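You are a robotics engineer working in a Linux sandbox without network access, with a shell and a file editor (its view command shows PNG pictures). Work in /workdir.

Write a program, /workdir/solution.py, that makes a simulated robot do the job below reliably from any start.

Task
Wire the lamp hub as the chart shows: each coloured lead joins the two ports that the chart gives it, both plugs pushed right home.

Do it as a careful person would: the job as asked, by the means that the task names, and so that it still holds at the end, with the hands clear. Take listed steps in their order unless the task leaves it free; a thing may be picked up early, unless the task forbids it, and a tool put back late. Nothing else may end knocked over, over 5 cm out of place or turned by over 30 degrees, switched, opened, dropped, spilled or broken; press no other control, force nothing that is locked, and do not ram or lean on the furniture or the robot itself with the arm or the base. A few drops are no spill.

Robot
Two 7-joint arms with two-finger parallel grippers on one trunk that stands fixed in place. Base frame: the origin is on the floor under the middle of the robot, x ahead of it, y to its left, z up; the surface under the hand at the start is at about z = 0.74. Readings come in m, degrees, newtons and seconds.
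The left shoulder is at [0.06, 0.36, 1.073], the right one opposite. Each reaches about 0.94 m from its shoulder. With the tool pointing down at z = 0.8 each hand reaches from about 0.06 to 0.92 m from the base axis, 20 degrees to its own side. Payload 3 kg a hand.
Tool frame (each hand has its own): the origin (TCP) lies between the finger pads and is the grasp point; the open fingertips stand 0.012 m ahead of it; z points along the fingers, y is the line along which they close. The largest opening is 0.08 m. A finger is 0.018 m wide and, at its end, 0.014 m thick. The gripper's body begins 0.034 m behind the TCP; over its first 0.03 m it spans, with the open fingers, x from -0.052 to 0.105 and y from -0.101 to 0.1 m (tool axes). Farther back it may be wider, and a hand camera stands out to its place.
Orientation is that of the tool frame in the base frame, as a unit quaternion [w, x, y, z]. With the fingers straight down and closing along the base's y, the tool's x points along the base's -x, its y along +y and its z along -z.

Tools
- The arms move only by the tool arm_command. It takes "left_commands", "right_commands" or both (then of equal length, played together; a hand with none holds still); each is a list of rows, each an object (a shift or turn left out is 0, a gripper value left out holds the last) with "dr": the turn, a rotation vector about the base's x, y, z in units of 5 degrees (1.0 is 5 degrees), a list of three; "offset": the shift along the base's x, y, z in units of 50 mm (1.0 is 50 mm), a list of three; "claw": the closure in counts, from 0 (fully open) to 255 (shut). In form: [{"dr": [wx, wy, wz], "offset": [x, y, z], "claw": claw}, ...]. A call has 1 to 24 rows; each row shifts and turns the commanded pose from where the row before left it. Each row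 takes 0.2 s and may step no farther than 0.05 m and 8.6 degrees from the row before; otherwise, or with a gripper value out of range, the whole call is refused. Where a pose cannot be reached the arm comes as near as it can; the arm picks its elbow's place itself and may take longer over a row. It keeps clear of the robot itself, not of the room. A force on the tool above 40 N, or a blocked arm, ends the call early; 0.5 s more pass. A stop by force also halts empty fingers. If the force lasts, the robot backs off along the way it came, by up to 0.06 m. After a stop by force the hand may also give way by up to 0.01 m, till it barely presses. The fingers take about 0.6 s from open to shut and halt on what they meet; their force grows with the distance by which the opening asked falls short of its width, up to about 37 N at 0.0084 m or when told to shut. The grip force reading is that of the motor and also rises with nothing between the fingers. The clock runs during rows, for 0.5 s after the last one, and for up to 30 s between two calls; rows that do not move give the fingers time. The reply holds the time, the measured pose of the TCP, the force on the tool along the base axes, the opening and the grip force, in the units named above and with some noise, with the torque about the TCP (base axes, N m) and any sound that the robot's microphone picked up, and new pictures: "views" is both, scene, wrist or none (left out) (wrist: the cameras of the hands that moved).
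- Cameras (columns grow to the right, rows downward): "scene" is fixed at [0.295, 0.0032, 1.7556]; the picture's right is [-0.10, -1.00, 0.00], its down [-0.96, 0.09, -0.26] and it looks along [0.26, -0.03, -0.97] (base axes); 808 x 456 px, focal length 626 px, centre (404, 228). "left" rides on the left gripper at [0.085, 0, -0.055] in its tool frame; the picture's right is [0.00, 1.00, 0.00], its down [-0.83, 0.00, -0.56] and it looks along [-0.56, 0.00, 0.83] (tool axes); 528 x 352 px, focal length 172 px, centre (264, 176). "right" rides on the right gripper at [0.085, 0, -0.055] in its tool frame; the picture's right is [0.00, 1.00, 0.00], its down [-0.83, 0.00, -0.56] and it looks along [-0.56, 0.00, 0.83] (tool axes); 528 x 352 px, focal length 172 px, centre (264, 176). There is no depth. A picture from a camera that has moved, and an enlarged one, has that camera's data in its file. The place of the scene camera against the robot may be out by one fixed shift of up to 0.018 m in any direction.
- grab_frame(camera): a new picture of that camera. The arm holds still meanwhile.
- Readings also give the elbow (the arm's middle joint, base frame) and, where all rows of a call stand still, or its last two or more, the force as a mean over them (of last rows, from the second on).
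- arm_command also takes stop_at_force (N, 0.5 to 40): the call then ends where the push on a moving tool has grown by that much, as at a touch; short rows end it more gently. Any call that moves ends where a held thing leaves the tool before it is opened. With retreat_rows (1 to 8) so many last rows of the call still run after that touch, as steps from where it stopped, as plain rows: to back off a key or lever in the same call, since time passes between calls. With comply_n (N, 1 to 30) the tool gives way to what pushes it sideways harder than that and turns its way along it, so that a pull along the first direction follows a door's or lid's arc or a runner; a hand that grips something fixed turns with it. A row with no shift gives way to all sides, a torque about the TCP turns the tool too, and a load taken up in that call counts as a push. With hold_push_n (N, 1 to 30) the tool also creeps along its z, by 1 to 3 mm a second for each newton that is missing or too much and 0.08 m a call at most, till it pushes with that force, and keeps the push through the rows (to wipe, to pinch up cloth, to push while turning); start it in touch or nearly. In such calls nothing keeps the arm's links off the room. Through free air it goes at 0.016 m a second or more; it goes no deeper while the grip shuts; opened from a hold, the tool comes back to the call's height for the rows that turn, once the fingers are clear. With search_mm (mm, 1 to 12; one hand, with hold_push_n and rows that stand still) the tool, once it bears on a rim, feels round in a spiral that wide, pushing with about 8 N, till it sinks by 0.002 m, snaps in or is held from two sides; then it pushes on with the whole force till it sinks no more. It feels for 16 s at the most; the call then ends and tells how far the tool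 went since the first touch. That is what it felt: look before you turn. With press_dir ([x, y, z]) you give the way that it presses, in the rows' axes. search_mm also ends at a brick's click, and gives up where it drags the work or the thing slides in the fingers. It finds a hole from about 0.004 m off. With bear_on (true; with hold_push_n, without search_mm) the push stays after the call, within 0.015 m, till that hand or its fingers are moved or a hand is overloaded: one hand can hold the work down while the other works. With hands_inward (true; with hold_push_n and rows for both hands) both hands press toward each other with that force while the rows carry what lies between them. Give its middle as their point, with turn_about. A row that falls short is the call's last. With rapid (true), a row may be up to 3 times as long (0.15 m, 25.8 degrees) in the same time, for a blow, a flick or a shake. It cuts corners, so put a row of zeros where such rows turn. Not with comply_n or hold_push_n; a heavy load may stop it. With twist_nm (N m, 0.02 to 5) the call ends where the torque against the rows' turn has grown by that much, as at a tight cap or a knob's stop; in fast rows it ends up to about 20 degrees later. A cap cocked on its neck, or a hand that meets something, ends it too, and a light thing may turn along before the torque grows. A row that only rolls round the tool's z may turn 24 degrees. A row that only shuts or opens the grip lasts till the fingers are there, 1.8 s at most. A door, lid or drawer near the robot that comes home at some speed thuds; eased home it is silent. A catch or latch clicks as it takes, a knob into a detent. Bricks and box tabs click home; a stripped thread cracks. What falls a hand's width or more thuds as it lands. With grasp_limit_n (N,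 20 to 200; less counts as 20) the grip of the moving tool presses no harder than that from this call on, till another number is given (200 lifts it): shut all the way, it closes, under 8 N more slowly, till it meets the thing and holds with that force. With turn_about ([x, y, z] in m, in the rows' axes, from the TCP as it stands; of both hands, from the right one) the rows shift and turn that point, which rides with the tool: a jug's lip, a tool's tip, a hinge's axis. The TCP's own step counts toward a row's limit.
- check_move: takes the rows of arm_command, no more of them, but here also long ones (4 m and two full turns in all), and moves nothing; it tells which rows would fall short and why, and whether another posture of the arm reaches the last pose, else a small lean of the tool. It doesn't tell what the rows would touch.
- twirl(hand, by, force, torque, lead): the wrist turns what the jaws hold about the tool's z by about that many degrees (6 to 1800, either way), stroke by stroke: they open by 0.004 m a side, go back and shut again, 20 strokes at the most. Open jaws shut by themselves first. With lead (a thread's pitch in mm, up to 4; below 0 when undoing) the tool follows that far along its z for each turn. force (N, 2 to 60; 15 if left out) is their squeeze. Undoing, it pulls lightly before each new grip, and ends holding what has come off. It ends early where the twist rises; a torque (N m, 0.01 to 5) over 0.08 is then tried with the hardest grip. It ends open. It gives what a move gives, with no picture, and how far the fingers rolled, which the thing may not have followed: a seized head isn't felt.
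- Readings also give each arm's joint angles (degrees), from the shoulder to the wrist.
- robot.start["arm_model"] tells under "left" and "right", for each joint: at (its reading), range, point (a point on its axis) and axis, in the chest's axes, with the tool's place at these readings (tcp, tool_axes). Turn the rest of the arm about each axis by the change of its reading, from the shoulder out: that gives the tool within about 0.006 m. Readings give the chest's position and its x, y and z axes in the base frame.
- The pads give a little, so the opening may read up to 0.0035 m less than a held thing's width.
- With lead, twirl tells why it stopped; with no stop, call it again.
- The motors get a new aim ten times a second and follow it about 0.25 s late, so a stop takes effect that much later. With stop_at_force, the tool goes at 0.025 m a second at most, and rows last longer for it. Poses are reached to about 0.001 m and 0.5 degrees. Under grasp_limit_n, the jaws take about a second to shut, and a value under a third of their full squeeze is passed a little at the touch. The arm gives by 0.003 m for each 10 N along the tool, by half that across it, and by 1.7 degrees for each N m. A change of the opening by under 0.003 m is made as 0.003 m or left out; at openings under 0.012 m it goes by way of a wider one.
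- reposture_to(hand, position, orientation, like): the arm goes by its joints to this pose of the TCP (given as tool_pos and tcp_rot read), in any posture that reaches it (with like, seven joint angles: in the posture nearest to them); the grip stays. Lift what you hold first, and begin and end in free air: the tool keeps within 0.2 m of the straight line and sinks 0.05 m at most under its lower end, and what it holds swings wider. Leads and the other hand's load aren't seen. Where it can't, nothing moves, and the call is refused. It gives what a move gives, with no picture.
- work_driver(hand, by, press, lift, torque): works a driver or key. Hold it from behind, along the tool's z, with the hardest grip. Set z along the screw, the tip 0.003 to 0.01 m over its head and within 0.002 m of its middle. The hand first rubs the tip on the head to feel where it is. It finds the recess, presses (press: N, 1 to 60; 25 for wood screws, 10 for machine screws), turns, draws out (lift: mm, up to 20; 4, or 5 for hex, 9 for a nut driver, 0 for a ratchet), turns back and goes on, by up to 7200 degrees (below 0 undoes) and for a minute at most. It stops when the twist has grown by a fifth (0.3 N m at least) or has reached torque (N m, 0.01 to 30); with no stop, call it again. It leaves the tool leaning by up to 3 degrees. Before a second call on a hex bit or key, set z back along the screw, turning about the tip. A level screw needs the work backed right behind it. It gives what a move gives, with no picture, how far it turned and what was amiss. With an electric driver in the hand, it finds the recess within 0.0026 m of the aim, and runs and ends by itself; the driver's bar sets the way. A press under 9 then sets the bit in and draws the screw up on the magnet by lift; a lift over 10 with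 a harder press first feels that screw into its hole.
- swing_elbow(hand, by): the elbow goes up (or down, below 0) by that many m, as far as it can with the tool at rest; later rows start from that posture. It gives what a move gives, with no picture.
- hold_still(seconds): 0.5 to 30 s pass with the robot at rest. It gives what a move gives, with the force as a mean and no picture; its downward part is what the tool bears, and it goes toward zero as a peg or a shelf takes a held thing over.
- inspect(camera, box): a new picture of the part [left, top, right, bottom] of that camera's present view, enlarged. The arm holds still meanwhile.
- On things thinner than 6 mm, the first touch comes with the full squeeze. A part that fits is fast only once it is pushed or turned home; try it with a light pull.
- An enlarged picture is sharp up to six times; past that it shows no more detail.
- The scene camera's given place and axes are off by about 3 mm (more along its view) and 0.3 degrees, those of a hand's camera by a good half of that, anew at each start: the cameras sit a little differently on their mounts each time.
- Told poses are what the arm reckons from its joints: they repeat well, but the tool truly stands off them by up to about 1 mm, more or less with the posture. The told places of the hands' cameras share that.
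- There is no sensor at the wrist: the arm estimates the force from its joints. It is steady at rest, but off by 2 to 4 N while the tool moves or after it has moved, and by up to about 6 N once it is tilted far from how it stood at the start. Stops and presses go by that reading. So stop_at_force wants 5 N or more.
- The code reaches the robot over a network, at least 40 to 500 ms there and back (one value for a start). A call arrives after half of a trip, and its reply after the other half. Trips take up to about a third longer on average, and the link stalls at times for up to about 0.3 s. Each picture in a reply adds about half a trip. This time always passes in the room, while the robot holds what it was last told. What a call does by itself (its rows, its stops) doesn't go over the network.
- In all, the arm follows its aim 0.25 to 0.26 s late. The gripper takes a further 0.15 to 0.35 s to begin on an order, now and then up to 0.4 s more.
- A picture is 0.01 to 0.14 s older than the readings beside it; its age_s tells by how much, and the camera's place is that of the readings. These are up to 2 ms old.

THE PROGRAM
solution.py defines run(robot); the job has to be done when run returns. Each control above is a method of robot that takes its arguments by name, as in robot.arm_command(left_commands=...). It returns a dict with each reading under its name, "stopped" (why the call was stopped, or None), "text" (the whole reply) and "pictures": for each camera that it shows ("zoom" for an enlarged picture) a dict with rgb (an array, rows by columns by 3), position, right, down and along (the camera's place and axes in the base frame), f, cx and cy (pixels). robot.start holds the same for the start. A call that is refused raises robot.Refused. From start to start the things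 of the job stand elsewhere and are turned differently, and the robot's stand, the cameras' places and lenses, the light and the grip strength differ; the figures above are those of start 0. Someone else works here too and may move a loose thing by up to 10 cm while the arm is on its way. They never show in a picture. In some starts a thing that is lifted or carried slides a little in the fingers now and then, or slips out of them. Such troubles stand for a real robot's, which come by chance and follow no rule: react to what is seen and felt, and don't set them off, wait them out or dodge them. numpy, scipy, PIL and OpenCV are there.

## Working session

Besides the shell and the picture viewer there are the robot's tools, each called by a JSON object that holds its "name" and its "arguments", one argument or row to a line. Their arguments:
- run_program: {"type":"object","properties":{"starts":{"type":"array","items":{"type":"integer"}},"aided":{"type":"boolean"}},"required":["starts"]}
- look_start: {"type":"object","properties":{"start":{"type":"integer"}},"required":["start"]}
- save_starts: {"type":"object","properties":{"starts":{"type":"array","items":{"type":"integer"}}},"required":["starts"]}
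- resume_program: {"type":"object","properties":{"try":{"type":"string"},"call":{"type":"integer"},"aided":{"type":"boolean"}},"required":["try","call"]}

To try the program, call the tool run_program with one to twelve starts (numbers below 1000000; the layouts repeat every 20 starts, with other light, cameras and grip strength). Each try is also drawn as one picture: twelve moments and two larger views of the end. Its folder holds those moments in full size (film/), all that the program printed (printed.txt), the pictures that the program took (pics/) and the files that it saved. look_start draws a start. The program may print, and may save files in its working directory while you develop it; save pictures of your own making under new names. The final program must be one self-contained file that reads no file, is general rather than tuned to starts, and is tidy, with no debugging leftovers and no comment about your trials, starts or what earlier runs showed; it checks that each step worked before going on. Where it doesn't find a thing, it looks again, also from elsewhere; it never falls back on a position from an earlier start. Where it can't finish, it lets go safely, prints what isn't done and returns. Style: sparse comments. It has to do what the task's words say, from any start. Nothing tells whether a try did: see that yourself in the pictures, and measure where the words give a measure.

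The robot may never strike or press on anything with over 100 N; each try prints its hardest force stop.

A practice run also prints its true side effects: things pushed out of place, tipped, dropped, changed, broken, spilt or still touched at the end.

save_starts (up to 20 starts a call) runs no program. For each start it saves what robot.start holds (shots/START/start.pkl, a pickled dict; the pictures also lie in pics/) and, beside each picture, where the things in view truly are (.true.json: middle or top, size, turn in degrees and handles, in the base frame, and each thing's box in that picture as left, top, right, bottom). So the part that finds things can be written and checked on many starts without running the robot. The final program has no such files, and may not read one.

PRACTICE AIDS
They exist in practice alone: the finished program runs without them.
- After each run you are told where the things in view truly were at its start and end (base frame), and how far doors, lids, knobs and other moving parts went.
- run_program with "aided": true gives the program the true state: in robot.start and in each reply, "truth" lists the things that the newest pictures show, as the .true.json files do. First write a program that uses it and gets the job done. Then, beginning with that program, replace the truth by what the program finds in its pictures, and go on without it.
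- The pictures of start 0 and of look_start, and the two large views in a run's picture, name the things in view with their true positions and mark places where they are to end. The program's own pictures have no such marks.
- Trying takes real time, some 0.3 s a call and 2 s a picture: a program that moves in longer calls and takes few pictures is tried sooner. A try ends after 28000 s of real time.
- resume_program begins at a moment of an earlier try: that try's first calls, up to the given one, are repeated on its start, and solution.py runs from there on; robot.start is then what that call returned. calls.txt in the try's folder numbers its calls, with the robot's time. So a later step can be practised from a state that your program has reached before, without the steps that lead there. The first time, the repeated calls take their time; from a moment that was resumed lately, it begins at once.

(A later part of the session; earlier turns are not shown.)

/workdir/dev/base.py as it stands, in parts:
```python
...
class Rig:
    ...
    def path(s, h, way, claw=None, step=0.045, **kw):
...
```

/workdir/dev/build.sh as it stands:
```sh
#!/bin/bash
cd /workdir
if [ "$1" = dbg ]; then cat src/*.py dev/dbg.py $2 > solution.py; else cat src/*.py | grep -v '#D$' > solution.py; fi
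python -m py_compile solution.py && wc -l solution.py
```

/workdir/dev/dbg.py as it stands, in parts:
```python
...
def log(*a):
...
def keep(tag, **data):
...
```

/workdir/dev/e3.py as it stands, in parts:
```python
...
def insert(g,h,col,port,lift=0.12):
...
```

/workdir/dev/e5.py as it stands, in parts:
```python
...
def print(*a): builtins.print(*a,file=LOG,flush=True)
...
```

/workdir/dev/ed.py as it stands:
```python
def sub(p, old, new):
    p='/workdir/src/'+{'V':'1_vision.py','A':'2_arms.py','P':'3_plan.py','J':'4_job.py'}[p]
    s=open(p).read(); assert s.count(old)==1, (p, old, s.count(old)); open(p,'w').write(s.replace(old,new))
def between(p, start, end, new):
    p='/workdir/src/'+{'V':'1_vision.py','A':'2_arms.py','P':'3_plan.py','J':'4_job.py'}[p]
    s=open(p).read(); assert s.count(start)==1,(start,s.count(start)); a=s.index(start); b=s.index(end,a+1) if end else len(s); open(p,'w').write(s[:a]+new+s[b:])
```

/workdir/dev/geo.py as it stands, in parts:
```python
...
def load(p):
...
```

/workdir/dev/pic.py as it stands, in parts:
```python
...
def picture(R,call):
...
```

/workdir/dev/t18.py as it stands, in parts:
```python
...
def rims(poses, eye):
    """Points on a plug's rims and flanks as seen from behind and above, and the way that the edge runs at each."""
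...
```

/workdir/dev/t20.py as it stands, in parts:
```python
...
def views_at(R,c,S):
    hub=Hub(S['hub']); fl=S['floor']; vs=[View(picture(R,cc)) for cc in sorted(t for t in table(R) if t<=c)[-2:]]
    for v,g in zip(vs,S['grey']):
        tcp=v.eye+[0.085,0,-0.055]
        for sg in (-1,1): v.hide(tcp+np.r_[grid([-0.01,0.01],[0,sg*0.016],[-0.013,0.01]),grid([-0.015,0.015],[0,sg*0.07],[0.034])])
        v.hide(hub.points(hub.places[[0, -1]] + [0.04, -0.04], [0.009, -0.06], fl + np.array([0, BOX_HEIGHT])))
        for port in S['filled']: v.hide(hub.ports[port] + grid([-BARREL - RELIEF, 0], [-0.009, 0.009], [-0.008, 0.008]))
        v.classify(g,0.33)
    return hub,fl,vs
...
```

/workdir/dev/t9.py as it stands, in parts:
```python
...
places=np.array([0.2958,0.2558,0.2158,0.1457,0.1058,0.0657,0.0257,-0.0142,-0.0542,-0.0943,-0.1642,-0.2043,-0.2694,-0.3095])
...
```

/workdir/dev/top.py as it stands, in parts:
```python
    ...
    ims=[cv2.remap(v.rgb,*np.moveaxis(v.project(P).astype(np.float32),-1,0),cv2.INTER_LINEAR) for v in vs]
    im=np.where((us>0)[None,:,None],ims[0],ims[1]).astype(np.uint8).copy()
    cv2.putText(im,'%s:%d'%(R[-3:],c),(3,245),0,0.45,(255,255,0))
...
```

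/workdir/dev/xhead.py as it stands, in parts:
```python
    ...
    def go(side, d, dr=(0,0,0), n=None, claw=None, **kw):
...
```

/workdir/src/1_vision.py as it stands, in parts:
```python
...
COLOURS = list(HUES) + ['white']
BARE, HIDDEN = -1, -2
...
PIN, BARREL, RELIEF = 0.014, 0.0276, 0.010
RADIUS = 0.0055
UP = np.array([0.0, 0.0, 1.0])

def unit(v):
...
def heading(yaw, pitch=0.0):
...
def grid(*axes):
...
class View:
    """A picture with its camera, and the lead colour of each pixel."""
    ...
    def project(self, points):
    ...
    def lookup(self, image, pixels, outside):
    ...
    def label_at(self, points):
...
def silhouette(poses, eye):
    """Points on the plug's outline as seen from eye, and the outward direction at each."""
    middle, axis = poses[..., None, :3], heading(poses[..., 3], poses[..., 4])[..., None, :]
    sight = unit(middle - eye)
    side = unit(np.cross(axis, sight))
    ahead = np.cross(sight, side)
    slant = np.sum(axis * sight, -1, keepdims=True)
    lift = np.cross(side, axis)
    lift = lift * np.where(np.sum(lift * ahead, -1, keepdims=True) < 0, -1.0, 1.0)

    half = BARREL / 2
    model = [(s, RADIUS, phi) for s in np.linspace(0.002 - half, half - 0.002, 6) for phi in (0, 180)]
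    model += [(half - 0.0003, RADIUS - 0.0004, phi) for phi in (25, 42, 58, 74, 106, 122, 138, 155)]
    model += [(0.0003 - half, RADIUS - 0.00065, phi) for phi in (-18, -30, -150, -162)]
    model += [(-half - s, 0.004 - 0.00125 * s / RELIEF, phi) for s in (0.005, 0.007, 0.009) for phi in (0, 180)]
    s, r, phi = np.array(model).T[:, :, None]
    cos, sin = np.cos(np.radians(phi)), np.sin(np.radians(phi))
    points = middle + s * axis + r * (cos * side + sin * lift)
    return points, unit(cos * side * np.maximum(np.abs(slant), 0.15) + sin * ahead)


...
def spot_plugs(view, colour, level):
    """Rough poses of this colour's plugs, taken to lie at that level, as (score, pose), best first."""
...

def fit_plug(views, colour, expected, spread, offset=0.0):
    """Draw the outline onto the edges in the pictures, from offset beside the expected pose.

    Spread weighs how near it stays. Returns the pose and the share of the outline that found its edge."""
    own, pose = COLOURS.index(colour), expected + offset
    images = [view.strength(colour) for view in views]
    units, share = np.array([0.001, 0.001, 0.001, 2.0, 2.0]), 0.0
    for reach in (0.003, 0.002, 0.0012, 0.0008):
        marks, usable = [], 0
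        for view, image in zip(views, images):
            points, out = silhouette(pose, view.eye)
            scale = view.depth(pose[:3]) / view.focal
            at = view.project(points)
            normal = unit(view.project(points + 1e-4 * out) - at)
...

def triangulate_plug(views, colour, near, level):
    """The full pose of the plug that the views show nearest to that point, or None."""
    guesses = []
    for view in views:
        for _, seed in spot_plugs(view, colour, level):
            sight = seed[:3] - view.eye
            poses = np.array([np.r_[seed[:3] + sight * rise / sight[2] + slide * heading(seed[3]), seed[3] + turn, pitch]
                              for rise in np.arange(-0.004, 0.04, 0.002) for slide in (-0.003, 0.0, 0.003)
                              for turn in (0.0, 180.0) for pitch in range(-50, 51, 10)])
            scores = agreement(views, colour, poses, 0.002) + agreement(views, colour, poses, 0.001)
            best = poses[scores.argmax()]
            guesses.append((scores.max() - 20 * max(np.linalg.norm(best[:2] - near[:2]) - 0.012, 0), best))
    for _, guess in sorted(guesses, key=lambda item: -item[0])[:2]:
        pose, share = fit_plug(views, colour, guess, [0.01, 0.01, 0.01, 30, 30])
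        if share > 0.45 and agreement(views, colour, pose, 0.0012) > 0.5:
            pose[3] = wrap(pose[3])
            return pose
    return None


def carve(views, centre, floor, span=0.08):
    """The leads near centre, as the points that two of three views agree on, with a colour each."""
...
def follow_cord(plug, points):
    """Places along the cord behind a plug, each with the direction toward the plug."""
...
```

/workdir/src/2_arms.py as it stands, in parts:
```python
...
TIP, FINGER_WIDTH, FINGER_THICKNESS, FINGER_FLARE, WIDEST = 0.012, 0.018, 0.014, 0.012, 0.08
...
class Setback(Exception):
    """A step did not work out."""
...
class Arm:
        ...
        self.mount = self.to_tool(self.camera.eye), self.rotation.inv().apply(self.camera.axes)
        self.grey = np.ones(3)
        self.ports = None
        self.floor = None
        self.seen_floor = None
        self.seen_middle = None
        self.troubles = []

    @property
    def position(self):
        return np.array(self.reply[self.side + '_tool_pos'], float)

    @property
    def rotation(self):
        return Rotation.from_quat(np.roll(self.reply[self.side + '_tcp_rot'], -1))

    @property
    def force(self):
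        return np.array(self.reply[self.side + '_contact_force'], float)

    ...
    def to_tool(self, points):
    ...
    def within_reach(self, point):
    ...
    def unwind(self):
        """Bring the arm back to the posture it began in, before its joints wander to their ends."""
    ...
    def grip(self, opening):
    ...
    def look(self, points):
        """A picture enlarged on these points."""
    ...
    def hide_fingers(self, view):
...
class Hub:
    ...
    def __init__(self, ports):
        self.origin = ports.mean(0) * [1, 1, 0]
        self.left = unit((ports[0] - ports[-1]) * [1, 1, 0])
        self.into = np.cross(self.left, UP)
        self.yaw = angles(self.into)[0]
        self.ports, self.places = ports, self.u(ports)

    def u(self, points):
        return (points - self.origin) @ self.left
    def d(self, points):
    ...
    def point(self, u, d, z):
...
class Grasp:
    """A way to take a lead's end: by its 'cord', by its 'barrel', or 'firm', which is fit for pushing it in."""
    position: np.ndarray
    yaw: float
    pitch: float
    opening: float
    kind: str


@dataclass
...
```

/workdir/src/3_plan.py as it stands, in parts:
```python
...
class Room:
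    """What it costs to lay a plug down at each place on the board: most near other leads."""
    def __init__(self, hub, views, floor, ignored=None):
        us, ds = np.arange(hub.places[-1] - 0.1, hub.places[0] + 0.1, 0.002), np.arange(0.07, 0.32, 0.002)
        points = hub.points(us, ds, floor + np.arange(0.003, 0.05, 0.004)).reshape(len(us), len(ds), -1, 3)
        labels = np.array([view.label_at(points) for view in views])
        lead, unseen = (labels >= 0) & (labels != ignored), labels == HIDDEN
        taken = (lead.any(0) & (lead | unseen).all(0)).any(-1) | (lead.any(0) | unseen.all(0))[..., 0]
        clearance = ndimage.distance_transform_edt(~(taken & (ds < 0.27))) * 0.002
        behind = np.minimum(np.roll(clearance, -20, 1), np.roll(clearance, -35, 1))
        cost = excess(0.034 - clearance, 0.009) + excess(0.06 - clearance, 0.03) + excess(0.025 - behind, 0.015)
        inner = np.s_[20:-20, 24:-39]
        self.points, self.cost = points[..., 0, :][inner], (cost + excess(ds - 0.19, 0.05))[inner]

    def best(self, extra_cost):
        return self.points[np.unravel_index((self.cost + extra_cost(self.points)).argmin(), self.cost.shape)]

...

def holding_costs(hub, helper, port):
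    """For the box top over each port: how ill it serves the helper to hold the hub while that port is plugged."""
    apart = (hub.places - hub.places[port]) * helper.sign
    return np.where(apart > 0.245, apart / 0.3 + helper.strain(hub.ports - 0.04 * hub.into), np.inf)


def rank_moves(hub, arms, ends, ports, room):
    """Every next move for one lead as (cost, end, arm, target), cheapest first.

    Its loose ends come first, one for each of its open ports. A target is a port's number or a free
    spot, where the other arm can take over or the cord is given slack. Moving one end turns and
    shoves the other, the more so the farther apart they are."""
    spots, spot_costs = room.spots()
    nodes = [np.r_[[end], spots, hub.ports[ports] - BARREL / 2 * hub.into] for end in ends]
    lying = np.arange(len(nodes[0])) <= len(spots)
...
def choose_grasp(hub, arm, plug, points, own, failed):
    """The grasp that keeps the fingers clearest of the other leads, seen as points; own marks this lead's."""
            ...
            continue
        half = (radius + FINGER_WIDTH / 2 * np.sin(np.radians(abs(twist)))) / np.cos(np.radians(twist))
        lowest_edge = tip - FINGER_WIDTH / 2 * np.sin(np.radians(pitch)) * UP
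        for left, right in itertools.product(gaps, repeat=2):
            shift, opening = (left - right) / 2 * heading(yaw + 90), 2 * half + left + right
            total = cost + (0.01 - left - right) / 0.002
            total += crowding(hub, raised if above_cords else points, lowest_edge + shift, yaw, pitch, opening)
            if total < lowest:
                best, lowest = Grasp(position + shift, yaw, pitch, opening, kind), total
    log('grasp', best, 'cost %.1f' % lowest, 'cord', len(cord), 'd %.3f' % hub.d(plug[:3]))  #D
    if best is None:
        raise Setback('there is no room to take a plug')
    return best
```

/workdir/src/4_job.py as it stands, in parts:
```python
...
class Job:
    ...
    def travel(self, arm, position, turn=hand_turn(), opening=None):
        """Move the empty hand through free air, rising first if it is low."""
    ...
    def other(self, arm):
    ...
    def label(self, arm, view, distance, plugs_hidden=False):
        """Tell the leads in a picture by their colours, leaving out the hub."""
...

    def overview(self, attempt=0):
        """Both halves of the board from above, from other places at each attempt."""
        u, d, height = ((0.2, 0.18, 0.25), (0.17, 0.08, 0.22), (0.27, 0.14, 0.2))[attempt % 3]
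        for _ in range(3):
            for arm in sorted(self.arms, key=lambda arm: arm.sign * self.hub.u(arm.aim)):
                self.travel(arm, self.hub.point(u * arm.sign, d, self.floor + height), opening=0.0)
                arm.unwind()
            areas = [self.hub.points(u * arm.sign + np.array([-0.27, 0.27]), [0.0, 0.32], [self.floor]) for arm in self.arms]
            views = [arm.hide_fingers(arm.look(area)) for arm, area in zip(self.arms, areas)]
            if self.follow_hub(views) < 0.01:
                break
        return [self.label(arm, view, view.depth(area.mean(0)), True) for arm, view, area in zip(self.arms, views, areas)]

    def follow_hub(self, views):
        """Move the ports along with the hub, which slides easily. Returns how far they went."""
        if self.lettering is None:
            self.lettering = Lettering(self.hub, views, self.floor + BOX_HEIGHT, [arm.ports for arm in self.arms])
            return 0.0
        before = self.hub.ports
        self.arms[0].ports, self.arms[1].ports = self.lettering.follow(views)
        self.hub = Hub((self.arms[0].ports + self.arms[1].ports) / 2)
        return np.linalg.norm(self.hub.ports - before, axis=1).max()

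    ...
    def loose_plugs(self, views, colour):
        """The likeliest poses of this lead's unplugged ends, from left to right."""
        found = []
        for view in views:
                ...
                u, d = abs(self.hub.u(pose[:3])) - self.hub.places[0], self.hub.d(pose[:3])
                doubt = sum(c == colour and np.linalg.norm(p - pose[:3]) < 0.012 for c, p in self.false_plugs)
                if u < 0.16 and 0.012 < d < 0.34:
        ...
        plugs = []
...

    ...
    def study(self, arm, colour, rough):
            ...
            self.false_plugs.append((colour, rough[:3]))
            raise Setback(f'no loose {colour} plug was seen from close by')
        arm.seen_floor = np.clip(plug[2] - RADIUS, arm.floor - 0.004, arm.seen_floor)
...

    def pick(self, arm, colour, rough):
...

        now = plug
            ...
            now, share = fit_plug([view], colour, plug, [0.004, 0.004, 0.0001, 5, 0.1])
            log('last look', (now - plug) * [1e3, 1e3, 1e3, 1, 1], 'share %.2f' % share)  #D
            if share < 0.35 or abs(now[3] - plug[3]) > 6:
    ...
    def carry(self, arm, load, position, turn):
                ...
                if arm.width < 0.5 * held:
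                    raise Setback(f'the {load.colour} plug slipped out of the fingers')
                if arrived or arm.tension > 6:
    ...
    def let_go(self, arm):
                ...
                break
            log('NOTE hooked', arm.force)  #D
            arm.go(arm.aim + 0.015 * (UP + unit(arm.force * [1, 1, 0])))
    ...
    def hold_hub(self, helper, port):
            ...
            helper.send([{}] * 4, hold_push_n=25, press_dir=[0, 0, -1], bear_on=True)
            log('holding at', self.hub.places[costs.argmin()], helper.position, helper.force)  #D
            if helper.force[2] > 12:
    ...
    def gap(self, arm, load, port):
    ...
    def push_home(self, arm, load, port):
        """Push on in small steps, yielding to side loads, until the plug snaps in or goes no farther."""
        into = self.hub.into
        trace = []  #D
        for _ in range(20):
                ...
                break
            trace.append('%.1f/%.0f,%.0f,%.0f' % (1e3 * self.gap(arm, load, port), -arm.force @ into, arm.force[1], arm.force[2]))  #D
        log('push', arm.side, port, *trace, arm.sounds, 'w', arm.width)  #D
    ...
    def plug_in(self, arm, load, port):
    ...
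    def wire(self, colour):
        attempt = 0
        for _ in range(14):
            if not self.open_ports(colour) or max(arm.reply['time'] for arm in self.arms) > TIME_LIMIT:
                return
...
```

```bash
cd /workdir && cp -r src old/src_run012 && cd dev && cat > e6.py <<'E'
from ed import *

# vision
sub('V', '''def fit_plug(views, colour, expected, spread, offset=0.0):
    """Draw the outline onto the edges in the pictures, from offset beside the expected pose.

    Spread weighs how near it stays. Returns the pose and the share of the outline that found its edge."""
    own, pose = COLOURS.index(colour), expected + offset
''', '''def doubt(view, pose):
    """What speaks against a plug at this pose: no glinting pin ahead of it, or a poor sight of it."""
    ahead = grid(BARREL / 2 + np.linspace(0.004, 0.012, 5), np.linspace(-0.006, 0.006, 13))
    pixels = view.project(pose[:3] + ahead @ heading(pose[3] + np.array([0, 90])))
    shine = np.log(view.lookup(view.rgb.min(2), pixels, 0) + 10).reshape(5, 13).mean(0)
    glint = np.clip((shine[4:9].max() - max(shine[:2].mean(), shine[-2:].mean())) / 0.35, 0, 1)
    unseen = (view.label_at(silhouette(pose, view.eye)[0]) == HIDDEN).mean()
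    return 0.15 * (1 - glint) + 0.7 * unseen + 0.8 * max(np.linalg.norm(pose[:3] - view.eye) - 0.38, 0)


def fit_plug(views, colour, expected, spread):
    """Draw the outline onto the edges in the pictures; spread weighs how near it stays to the expected pose.

    Returns the pose and the share of the outline that found its edge."""
    own, pose = COLOURS.index(colour), expected
''')
sub('V', '''def triangulate_plug(''', '''def rims(poses):
    """Points on a plug's rims and flanks as seen from behind and above, and the way that the edge runs at each."""
    middle, axis = poses[..., None, :3], heading(poses[..., 3], poses[..., 4])[..., None, :]
    side = unit(np.cross(axis, UP))
    top = np.cross(side, axis)
    half = BARREL / 2
    model = [(half - 0.0003, RADIUS - 0.0004, phi) for phi in np.linspace(35, 145, 10)]
    model += [(0.0003 - half, RADIUS - 0.0006, phi) for phi in (-18, -32, -148, -162)]
    model += [(-half - s, ROOT - TAPER * s, phi) for s in (0, RELIEF) for phi in np.linspace(22, 158, 8)]
    s, r, phi = np.array(model).T[:, :, None]
    cos, sin = np.cos(np.radians(phi)), np.sin(np.radians(phi))
    arcs = middle + s * axis + r * (cos * side + sin * top)
    s, sign = grid(np.linspace(0.003, 0.009, 4), [-1, 1]).T[:, :, None]
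    flanks = middle - (half + s) * axis + sign * (ROOT - TAPER * s) * side
    return np.concatenate([arcs, flanks], -2), np.concatenate([cos * top - sin * side, axis + sign * TAPER * side], -2)


def fit_held_plug(view, expected):
    """The pose of a plug between the fingers, and from 0 to 1 how well its rims follow the edges in the picture."""
    dy, dx = np.gradient(cv2.GaussianBlur(np.log(view.rgb + 15), (0, 0), 1.2), axis=(0, 1))
    xx, xy, yy = [cv2.GaussianBlur((a * b).sum(2), (0, 0), 0.8) for a, b in ((dx, dx), (dx, dy), (dy, dy))]
    upright, slanted = np.array([xx - yy, 2 * xy]) / (xx + yy + 0.0004)
    sight, side = unit(expected[:3] - view.eye), heading(expected[3] + 90)
    ways, best = np.array([np.cross(sight, side), sight, side]), np.zeros(4)
    for spans, counts in (([0.009, 0, 0.003, 21], [61, 1, 21, 22]), ([0.0005, 0.004, 0.0003, 4], [11, 9, 7, 17])):
        steps = best + grid(*[np.linspace(-span, span, count) for span, count in zip(spans, counts)])
        poses = expected + np.c_[steps[:, :3] @ ways, np.zeros(len(steps)), steps[:, 3]]
        points, runs = rims(poses)
        at = view.project(points)
        x, y = np.moveaxis(unit(view.project(points + 1e-4 * runs) - at), -1, 0)
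        scores = ((y * y - x * x) * view.lookup(upright, at, 0) - 2 * x * y * view.lookup(slanted, at, 0)).mean(1)
        k = (scores - np.abs(steps) @ [8, 15, 5, 0.008]).argmax()
        best = steps[k]
    return poses[k], scores[k]


def triangulate_plug(''')
sub('V', '''RADIUS = 0.0055
''', '''RADIUS, ROOT, TAPER = 0.0055, 0.004, 0.125
''')
sub('V', '''0.004 - 0.00125 * s / RELIEF, phi)''', '''ROOT - TAPER * s, phi)''')
sub('V', '''    for _ in range(14):
        guess = place''', '''    for _ in range(28):
        guess = place''')

# arms
sub('A', '''    @property
    def tension(self):
        return np.linalg.norm(self.force[:2])
''', '''    @property
    def tension(self):
        return np.linalg.norm(self.force * [1, 1, 0.7])
''')
sub('A', '''    opening: float
    kind: str
''', '''    opening: float
    kind: str
    cost: float
''')
sub('A', '''        self.ports, self.places = ports, self.u(ports)
''', '''        self.ports, self.places = ports, self.u(ports)
        self.rests = np.r_[self.places[0] + 0.018, self.places, self.places[-1] - 0.018]
''')

# plan
between('P', '''        labels = np.array([view.label_at(points) for view in views])
''', '''        behind = np.minimum''', '''        labels = np.sort([view.label_at(points) for view in views], 0)
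        lead, seen = (labels >= 0) & (labels != ignored), (labels != HIDDEN).sum(0)
        agreed = (lead[1:] & (labels[1:] == labels[:-1])).any((0, -1))
        taken = agreed | (lead.any(0) & (seen == 1) | (seen == 0))[..., 0]
        clearance = ndimage.distance_transform_edt(~(taken & (ds < 0.27))) * 0.002
        self.taken = points[..., 0, :2][taken]
''')
sub('P', '''    def best(self, extra_cost):''', '''    def clearance(self, points):
        return np.linalg.norm(points[:, None, :2] - self.taken, axis=-1).min(initial=1.0)

    def best(self, extra_cost):''')
between('P', '''def holding_costs(''', '''def rank_moves(''', '''def holding_costs(hub, helper, port):
    """For each rest on the box tops: how ill it serves the helper to hold the hub while that port is plugged."""
    apart = (hub.rests - hub.places[port]) * helper.sign
    at_end = (hub.rests > hub.places[0]) | (hub.rests < hub.places[-1])
    strain = helper.strain(hub.points(hub.rests, [0.04], [0.0]))
    return np.where(apart > 0.245, apart / 0.3 + 0.5 * at_end + strain, np.inf)


''')
sub('P', '''Grasp(position + shift, yaw, pitch, opening, kind), total''', '''Grasp(position + shift, yaw, pitch, opening, kind, total), total''')

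# job
between('J', '''    def overview(self''', '''    def follow_hub(''', '''    def overview(self, attempt=0):
        """The board from four places above it, which differ at each attempt."""
        for _ in range(3):
            views = []
            for shift in ((0.1, -0.1), (0.15, -0.04), (0.04, -0.15))[attempt % 3]:
                for arm in sorted(self.arms, key=lambda arm: arm.sign * self.hub.u(arm.aim)):
                    self.travel(arm, self.hub.point(0.2 * arm.sign + shift, 0.18, self.floor + 0.25), opening=0.0)
                    arm.unwind()
                for arm in self.arms:
                    area = self.hub.points(self.hub.u(arm.aim) + np.array([-0.25, 0.25]), [0.0, 0.32], [self.floor])
                    views.append(arm.hide_fingers(arm.look(area)))
            if self.follow_hub(views) < 0.01:
                break
        return [self.label(arm, view, 0.31, True) for arm, view in zip(2 * self.arms, views)]

''')
between('J', '''                doubt = sum(c == colour''', '''        log('loose\'''', '''                failed = sum(c == colour and np.linalg.norm(p - pose[:3]) < 0.02 for c, p in self.false_plugs)
                if u < 0.16 and 0.012 < d < 0.34:
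                    found.append((score - doubt(view, pose) - 0.15 * (failed + (u > 0.11 or d < 0.035)), pose))
        plugs = []
        for score, pose in sorted(found, key=lambda item: -item[0]):
            if score > 0.4 and all(np.linalg.norm(pose[:2] - other[:2]) > 0.025 for other in plugs):
                plugs.append(pose)
''')
sub('J', '''key=lambda item: -item[0])[:5]])  #D''', '''key=lambda item: -item[0])[:8]])  #D''')
between('J', '''    def study(self''', '''        self.failed_grasps.append(grasp.position)''', '''    def close_views(self, arm, centre):
        hub, views = self.hub, []
        for aside, ahead in ((0.05, 0.015), (-0.05, 0.015), (0.0, 0.07)):
            station = hub.point(hub.u(centre) + aside, max(hub.d(centre) - ahead, -0.04), self.floor + 0.1)
            self.travel(arm, arm.within_reach(station), opening=0.0)
            views.append(self.view(arm, centre + grid([-0.07, 0.07], [-0.07, 0.07], [0.0])))
        return views

    def study(self, arm, colour, rough):
        """Look at a plug from three sides, and farther along its cord if it is hemmed in. Returns its pose and a grasp."""
        hub, own = self.hub, COLOURS.index(colour)
        centre = rough[:3] - 0.028 * heading(rough[3])
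        views = self.close_views(arm, centre)
        plug = triangulate_plug(views, colour, rough, self.floor + RADIUS)
        log('study', colour, 'rough', rough, 'fit', plug)  #D
        if plug is None or hub.d(plug[:3]) < 0.035 and plug[2] > self.floor + 0.025:
            self.false_plugs.append((colour, rough[:3]))
            raise Setback(f'no loose {colour} plug was seen from close by')
        arm.seen_floor = np.clip(plug[2] - RADIUS, arm.floor - 0.004, arm.seen_floor)
        plug[4] *= abs(plug[4]) > 3
        points, labels = carve(views, centre, self.floor)
        grasp = choose_grasp(hub, arm, plug, points, labels == own, self.failed_grasps)
        cord = follow_cord(plug, points[labels == own])
        if grasp.cost > 55 and cord:
            farther = cord[-1][0] - 0.025 * cord[-1][1]
            if np.isfinite(arm.strain(farther)):
                more, more_labels = carve(self.close_views(arm, farther), farther, self.floor)
                old, new = [(seen - (centre + farther) / 2)[:, :2] @ (farther - centre)[:2] > 0 for seen in (points, more)]
                points, labels = np.r_[points[~old], more[new]], np.r_[labels[~old], more_labels[new]]
                grasp = choose_grasp(hub, arm, plug, points, labels == own, self.failed_grasps)
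        return plug, grasp

    def pick(self, arm, colour, rough):
        plug, grasp = self.study(arm, colour, rough)
''')
between('J', '''        low = np.r_[arm.aim[:2], max(''', '''    # Plugging in''', '''        low = np.r_[arm.aim[:2], max(arm.aim[2], arm.floor + TIP + 0.008)]
        hop = 0.045 * UP * (self.room.clearance(low + np.linspace(0.3, 1, 8)[:, None] * way) < 0.016)
        log('NOTE hop') if hop.any() else None  #D
        for _ in range(2):
            stops = [low, low + 0.2 * way + hop, low + 0.8 * way + hop, low + way]
            if arm.go(*[stop for stop in stops if (stop - arm.aim) @ way > -1e-5], step=0.01, stop_at_force=8):
                break
            if arm.tension > 5:
                arm.go(arm.aim - 0.01 * unit(way))
                break
        self.let_go(arm)

    def let_go(self, arm, height=0.18):
        arm.grip(max(0.02, arm.width + 0.008))
        self.withdraw(arm, height)

    def withdraw(self, arm, height=0.18):
        """Rise slowly. A cord that clings to a finger is shed by giving way to it and narrowing the fingers."""
        for _ in range(10):
            risen = arm.go(np.r_[arm.aim[:2], max(self.floor + height, arm.aim[2])], stop_at_force=7)
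            if arm.tension > 6:
                log('NOTE hooked', arm.force)  #D
                arm.go(arm.aim + 0.012 * unit(arm.force * [1, 1, 0.3]), stop_at_force=8)
                arm.grip(0.013)
            elif risen:
                return

    def check_load(self, arm, load):
        """See how the plug sits in the fingers, where it may have slid."""
        if arm.width < 0.005:
            raise Setback(f'the {load.colour} plug slipped out of the fingers')
        expected = load.pose(arm)
        view = arm.look(expected[:3] + grid([-0.035, 0.048], [-0.02, 0.02], [0.0]))
        pose, score = fit_held_plug(view, expected)
        log('in hand', (pose - expected) * [1e3, 1e3, 1e3, 1, 1], 'share %.2f' % (score + 0.25), 'SLID' * bool(abs(pose[4] - expected[4]) > 2.5 or np.linalg.norm((pose - expected)[[0, 2]]) > 0.0015), 'w', arm.width)  #D
        keep('held', view=view.picture, expected=expected, position=arm.position, rotation=arm.rotation.as_quat(), grey=arm.grey, colour=load.colour, middle=load.middle)  #D
        if score > 0.5:
            axis = heading(pose[3], pose[4])
            if abs(pose[4] - expected[4]) > 2.5:
                load.axis = arm.rotation.inv().apply(axis)
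            load.middle = arm.to_tool(pose[:3] + BARREL / 2 * axis) - BARREL / 2 * load.axis
            arm.seen_middle = load.middle[1]

''')
sub('J', '''self.hub.point(self.hub.places[costs.argmin()], -0.022''', '''self.hub.point(self.hub.rests[costs.argmin()], -0.022''')
sub('J', '''log('holding at', self.hub.places[costs.argmin()]''', '''log('holding at', self.hub.rests[costs.argmin()]''')
sub('J', '''        helper.go(top + 0.008 * UP)
        if helper.go(top - 0.012 * UP, step=0.002, stop_at_force=7):''', '''        helper.go(top + 0.006 * UP)
        if helper.go(top - 0.012 * UP, step=0.001, stop_at_force=7):''')
between('J', '''    def push_home(self''', '''    def plug_in(''', '''    def push_home(self, arm, load, port):
        """Push on in small steps, yielding to side loads, until the plug snaps in or goes no farther.

        False if it skids aside instead, as it does outside its hole."""
        into, start, skids = self.hub.into, arm.position, False
        trace = []  #D
        for _ in range(20):
            skids = np.linalg.norm(np.cross(arm.position - start, into)) > 0.004 and 'snap' not in arm.sounds
            if skids or 'snap' in arm.sounds or -arm.force @ into > 31 or self.gap(arm, load, port) < -0.005:
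                break
            aside = np.clip(0.00018 * (arm.force - arm.force @ into * into), -0.0007, 0.0007)
            if not arm.go(arm.aim + 0.0012 * into + aside):
                break
            trace.append('%.1f/%.0f,%.0f,%.0f' % (1e3 * self.gap(arm, load, port), -arm.force @ into, arm.force[1], arm.force[2]))  #D
        log('push', arm.side, port, *trace, arm.sounds, 'w', arm.width)  #D
        log('NOTE skid', arm.position - start) if skids else None  #D
        if 'snap' in arm.sounds:
            self.snapped.add(port)
        arm.go(arm.aim + ((arm.position - arm.aim) @ into - 0.0003) * into)
        return not skids

''')
sub('J', '''            if self.gap(arm, load, port) > PIN - 0.004:
''', '''            if self.gap(arm, load, port) > PIN - 0.005:
''')
sub('J', '''            if self.gap(arm, load, port) < PIN - 0.004:
                return self.push_home(arm, load, port)
            arm.go(arm.aim - 0.008 * into)
''', '''            if self.gap(arm, load, port) < PIN - 0.005 and self.push_home(arm, load, port):
                return self.let_go(arm, 0.095)
            arm.go(arm.aim - (PIN + 0.008 - min(self.gap(arm, load, port), PIN)) * into)
''')
sub('J', '''        arm.sounds = ''
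        self.push_home(arm, load, port)
''', '''        arm.sounds = ''
        self.push_home(arm, load, port)
        self.let_go(arm, 0.095)
''')
sub('J', '''            if port in self.snapped or attempt == 2:
''', '''            if port in self.snapped or attempt == 2 or attempt and gap < 0.0008:
''')
sub('J', '''            elif arm.aim[2] < self.floor + 0.09:
                self.let_go(arm)
''', '''            elif arm.aim[2] < self.floor + 0.09:
                self.withdraw(arm)
''')
E
python e6.py && cd .. && dev/build.sh dbg && python dev/t9.py
```

```text
1511 solution.py
yellow -138l>P145 -90l>P255 | 0:4 1:4 2:4 3:4 4:4 5:4 6:4 7:4 8:4 9:4 10:4 11:4 13:4 14:4 15:4 16:4 17:4 18:4 19:4
yellow -138r>(-157,188) -158l>P145 -90l>P255 | 12:7
red -28r>P-94 20r>P-269 | 0:3 1:3 2:3 3:3 4:3 5:3 6:3 7:3 8:3 9:3 10:3 11:3 12:3 13:3 14:3 15:3 16:3 17:3 18:3 19:3
green 82r>P25 130r>P-204 | 0:3 1:3 2:3 3:3 4:3 5:3 7:3 8:3 9:3 10:3 12:3 13:3 14:3 15:4 16:4 17:4 18:3 19:3
green 130l>P25 82r>P-204 | 6:5
green 82l>P25 130l>(20,118) 20r>P-204 | 11:5
orange 240l>P-14 192l>P215 | 0:3 1:3 2:3 3:3 4:3 5:3 6:3 7:3 8:3 9:3 10:3 11:3 12:3 13:3 14:3 15:3 16:3 17:3 18:3 19:3
blue 350l>P105 302r>P-164 | 0:5 3:4 5:5 10:4 18:4
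blue 350l>P105 302l>(210,186) 210r>P-164 | 1:6 16:6 17:6
blue 350l>P105 302l>(18,160) 18r>P-164 | 2:6 4:6 6:6 9:6 14:6 15:6
blue 350l>P105 302l>(230,162) 230r>P-164 | 7:6 8:6 12:6 13:6
blue 350l>P105 302l>(168,216) 168r>P-164 | 11:6
blue 350l>P105 302l>(260,132) 260r>P-164 | 19:6
purple -358r>(-51,118) -310r>P65 -52l>P295 | 0:10 3:10 5:10 10:10 18:10 19:10
purple -358r>(-117,228) -310r>P65 -118l>P295 | 1:10 4:10 6:12 7:10 8:10 12:10 13:10 16:10 17:10
purple -358r>(-117,228) -310l>P65 -118l>P295 | 2:9 14:9 15:10
purple -358l>(-117,228) -310l>P65 -118l>P295 | 9:9
purple -310r>(-279,210) -358r>(-117,228) -280l>P65 -118l>P295 | 11:12
```

```bash
cd /workdir/dev && python - <<'E'
from ed import *
between('P', '''        labels = np.sort([view.label_at(points) for view in views], 0)
''', '''        clearance = ndimage''', '''        labels = np.array([view.label_at(points) for view in views])
        labels[labels == ignored] = BARE
        ranges = [np.linalg.norm(points[..., 0, :] - view.eye, axis=-1) for view in views] + (labels[..., 0] == HIDDEN)
        taken = np.take_along_axis(labels[..., 0], ranges.argmin(0)[None], 0)[0] != BARE
        for one, other in itertools.combinations(labels, 2):
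            taken |= ((one == other) & (one >= 0)).any(-1)
''')
s=open('top.py').read()
s=s.replace("if t<=c)[-2:]","if t<=c)[-4:]").replace("im=np.where((us>0)[None,:,None],ims[0],ims[1]).astype(np.uint8).copy()","im=np.concatenate([ims[k][:,(us<=a)&(us>b)] for k,a,b in ((0,1,.2),(2,.2,0),(1,0,-.2),(3,-.2,-1))],1).astype(np.uint8).copy()")
open('top4.py','w').write(s)
s=open('t14.py').read()
s=s.replace("if t<=c)[-2:]","if t<=c)[-4:]").replace("S['grey']):","2*S['grey']):").replace("im=np.where((us>0)[None,:,None],ims[0],ims[1]).astype(np.uint8).copy()","im=np.concatenate([ims[k][:,(us<=a)&(us>b)] for k,a,b in ((0,1,.2),(2,.2,0),(1,0,-.2),(3,-.2,-1))],1).astype(np.uint8).copy()")
open('room4.py','w').write(s)
E
cd .. && dev/build.sh dbg && python dev/t9.py | grep -v '^red\|^orange' && cat > dev/t24.py <<'E'
import sys; sys.path.insert(0,'/workdir/dev')
from t20 import *
import random
np.set_printoptions(precision=2)
fs=sorted(glob.glob('/workdir/runs/012*/k*_held.pkl')); random.seed(3); random.shuffle(fs); out=[]
for f in fs[:80]:
    d=pickle.load(open(f,'rb')); P=dict(d['view']); k=0.84
    P['rgb']=cv2.resize(P['rgb'],None,fx=k,fy=k,interpolation=cv2.INTER_AREA); P['f']*=k; P['cx']*=P['rgb'].shape[1]/528; P['cy']*=P['rgb'].shape[0]/352
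    p,s=fit_held_plug(View(P),d['expected']); out.append(np.r_[(p-d['expected'])*[1e3,1e3,1e3,1,1],s])
out=np.array(out); print(np.median(out,0),out.std(0),out[:,5].min())
for R,c,colour in (('012_start120',606,'purple'),('012_start120',617,'purple'),('012_start131',452,'orange'),('012_start123',707,'purple'),('012_start122',654,'purple'),('012_start125',630,'purple')):
    R='/workdir/runs/'+R; hub,fl,vs=views_at(R,c,pickle.load(open(R+'/k%04d_state.pkl'%c,'rb')))
    print(R[-3:],c,sorted([(round(float(s-doubt(v,p)),2),round(hub.u(p[:3])*1e3),round(hub.d(p[:3])*1e3),round(p[3])) for v in vs for s,p in spot_plugs(v,colour,fl+RADIUS)])[::-1][:4])
print(Room(hub,vs,fl).clearance(hub.points([0,-.1],[.25],[fl])))
E
python dev/t24.py
```

```text
1513 solution.py
yellow -138l>P145 -90l>P255 | 0:4 1:4 2:4 3:4 4:4 5:4 6:4 7:4 8:4 9:4 10:4 11:4 13:4 14:4 15:4 16:4 17:4 18:4 19:4
yellow -138r>(-157,188) -158l>P145 -90l>P255 | 12:7
green 82r>P25 130r>P-204 | 0:3 1:3 2:3 3:3 4:3 5:3 7:3 8:3 9:3 10:3 12:3 13:3 14:3 15:4 16:4 17:4 18:3 19:3
green 130l>P25 82r>P-204 | 6:5
green 82l>P25 130l>(20,118) 20r>P-204 | 11:5
blue 350l>P105 302r>P-164 | 0:5 3:4 5:5 10:4 18:4
blue 350l>P105 302l>(210,186) 210r>P-164 | 1:6 16:6 17:6
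blue 350l>P105 302l>(20,154) 20r>P-164 | 2:6 4:6 9:6 14:6 15:6
blue 350l>P105 302l>(168,216) 168r>P-164 | 6:6 11:6
blue 350l>P105 302l>(230,162) 230r>P-164 | 7:6 8:6 12:6 13:6
blue 350l>P105 302l>(260,132) 260r>P-164 | 19:6
purple -358r>(-47,118) -310r>P65 -48l>P295 | 0:10 3:10 5:10 10:10 18:10 19:10
purple -358r>(-117,228) -310r>P65 -118l>P295 | 1:10 4:10 6:12 7:10 8:10 12:10 13:10 16:10 17:10
purple -358r>(-117,228) -310l>P65 -118l>P295 | 2:9 14:9 15:10
purple -358l>(-117,228) -310l>P65 -118l>P295 | 9:9
purple -310r>(-279,210) -358r>(-117,228) -280l>P65 -118l>P295 | 11:12
[-0.02 -0.   -0.04  0.   -0.5   0.81] [0.35 0.57 0.43 0.   1.05 0.04] 0.6482491698808208
120 606 [(1.0, -117, 206, 76), (0.83, -118, 207, 77), (0.75, -305, 267, -139), (0.45, -523, 78, -171)]
120 617 [(0.97, -115, 206, 77), (0.7, -298, 75, -10), (0.51, -510, 69, 127), (0.48, -183, 222, -100)]
131 452 [(1.0, 191, 65, 0), (0.47, 239, 55, -5), (0.44, 218, 274, 106), (0.4, 240, 79, 168)]
123 707 [(0.62, 51, 33, -4), (0.58, 27, 89, -68), (0.5, 82, 126, 145), (0.45, -519, -54, -33)]
122 654 [(0.99, -121, 209, 81), (0.85, -298, 71, -12), (0.48, -233, 223, -100), (0.34, -113, 212, 88)]
125 630 [(0.95, -119, 212, 76), (0.49, -497, -21, 80), (0.4, -120, 211, 80), (0.28, -153, 221, -106)]
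0.000669342130218088
```

```bash
cd /workdir; ls; cat dev/build.sh; cat dev/dbg.py; wc -l src/*.py solution.py; nproc
```

```text
__pycache__
dev
old
pics
runs
shots
solution.py
src
start0
v
#!/bin/bash
cd /workdir
if [ "$1" = dbg ]; then cat src/*.py dev/dbg.py $2 > solution.py; else cat src/*.py | grep -v '#D$' > solution.py; fi
python -m py_compile solution.py && wc -l solution.py


import pickle, traceback
np.set_printoptions(precision=4, suppress=True, linewidth=200)
LOG = open('log.txt', 'w')
STATE = {'n': 0, 't': 0.0}
TIME_CAP = 2200


class TimeUp(Exception):
    pass


def log(*a):
    print('[%d %.0f]' % (STATE['n'], STATE['t']), *[str(x).replace('np.float64', '').replace('array', '') for x in a], file=LOG, flush=True)


def keep(tag, **data):
    pickle.dump(data, open('k%04d_%s.pkl' % (STATE['n'], tag), 'wb'))


def log_plugs(job, views):
    keep('state', ports=[a.ports for a in job.arms], hub=job.hub.ports, floor=job.floor, filled=job.filled, grey=[a.grey for a in job.arms],
         arms=[(a.floor, a.seen_floor, a.seen_middle) for a in job.arms], takes=job.takes, snapped=job.snapped)


def log_move(arm, options):
    extra = [l[:200] for l in arm.reply['text'].split('\n') if l and not l.startswith(('left_', 'right_', 'time', 'chest', 'left joints', 'right joints', 'stops so far')) and 'joints allow' not in l]
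    log('   >', arm.side, options or '', 'at', arm.position, 'F', arm.force, 'w', arm.width, 'STOP' if arm.reply['stopped'] else '', extra or '')


class Spy:
    def __init__(self, robot):
        self._r, self.start, self.Refused = robot, robot.start, robot.Refused

    def __getattr__(self, name):
        def call(**kw):
            if STATE['t'] > TIME_CAP:
                raise TimeUp()
            reply = getattr(self._r, name)(**kw)
            STATE['n'] += 1
            STATE['t'] = reply.get('time', STATE['t'])
            return reply
        return call


_run = run


def run(robot):
    try:
        _run(robot)
    except TimeUp:
        log('TIME UP')
    except Exception:
        log('CRASH', traceback.format_exc())
        raise
   466 src/1_vision.py
   250 src/2_arms.py
   161 src/3_plan.py
   579 src/4_job.py
  1513 solution.py
  2969 total
2
```

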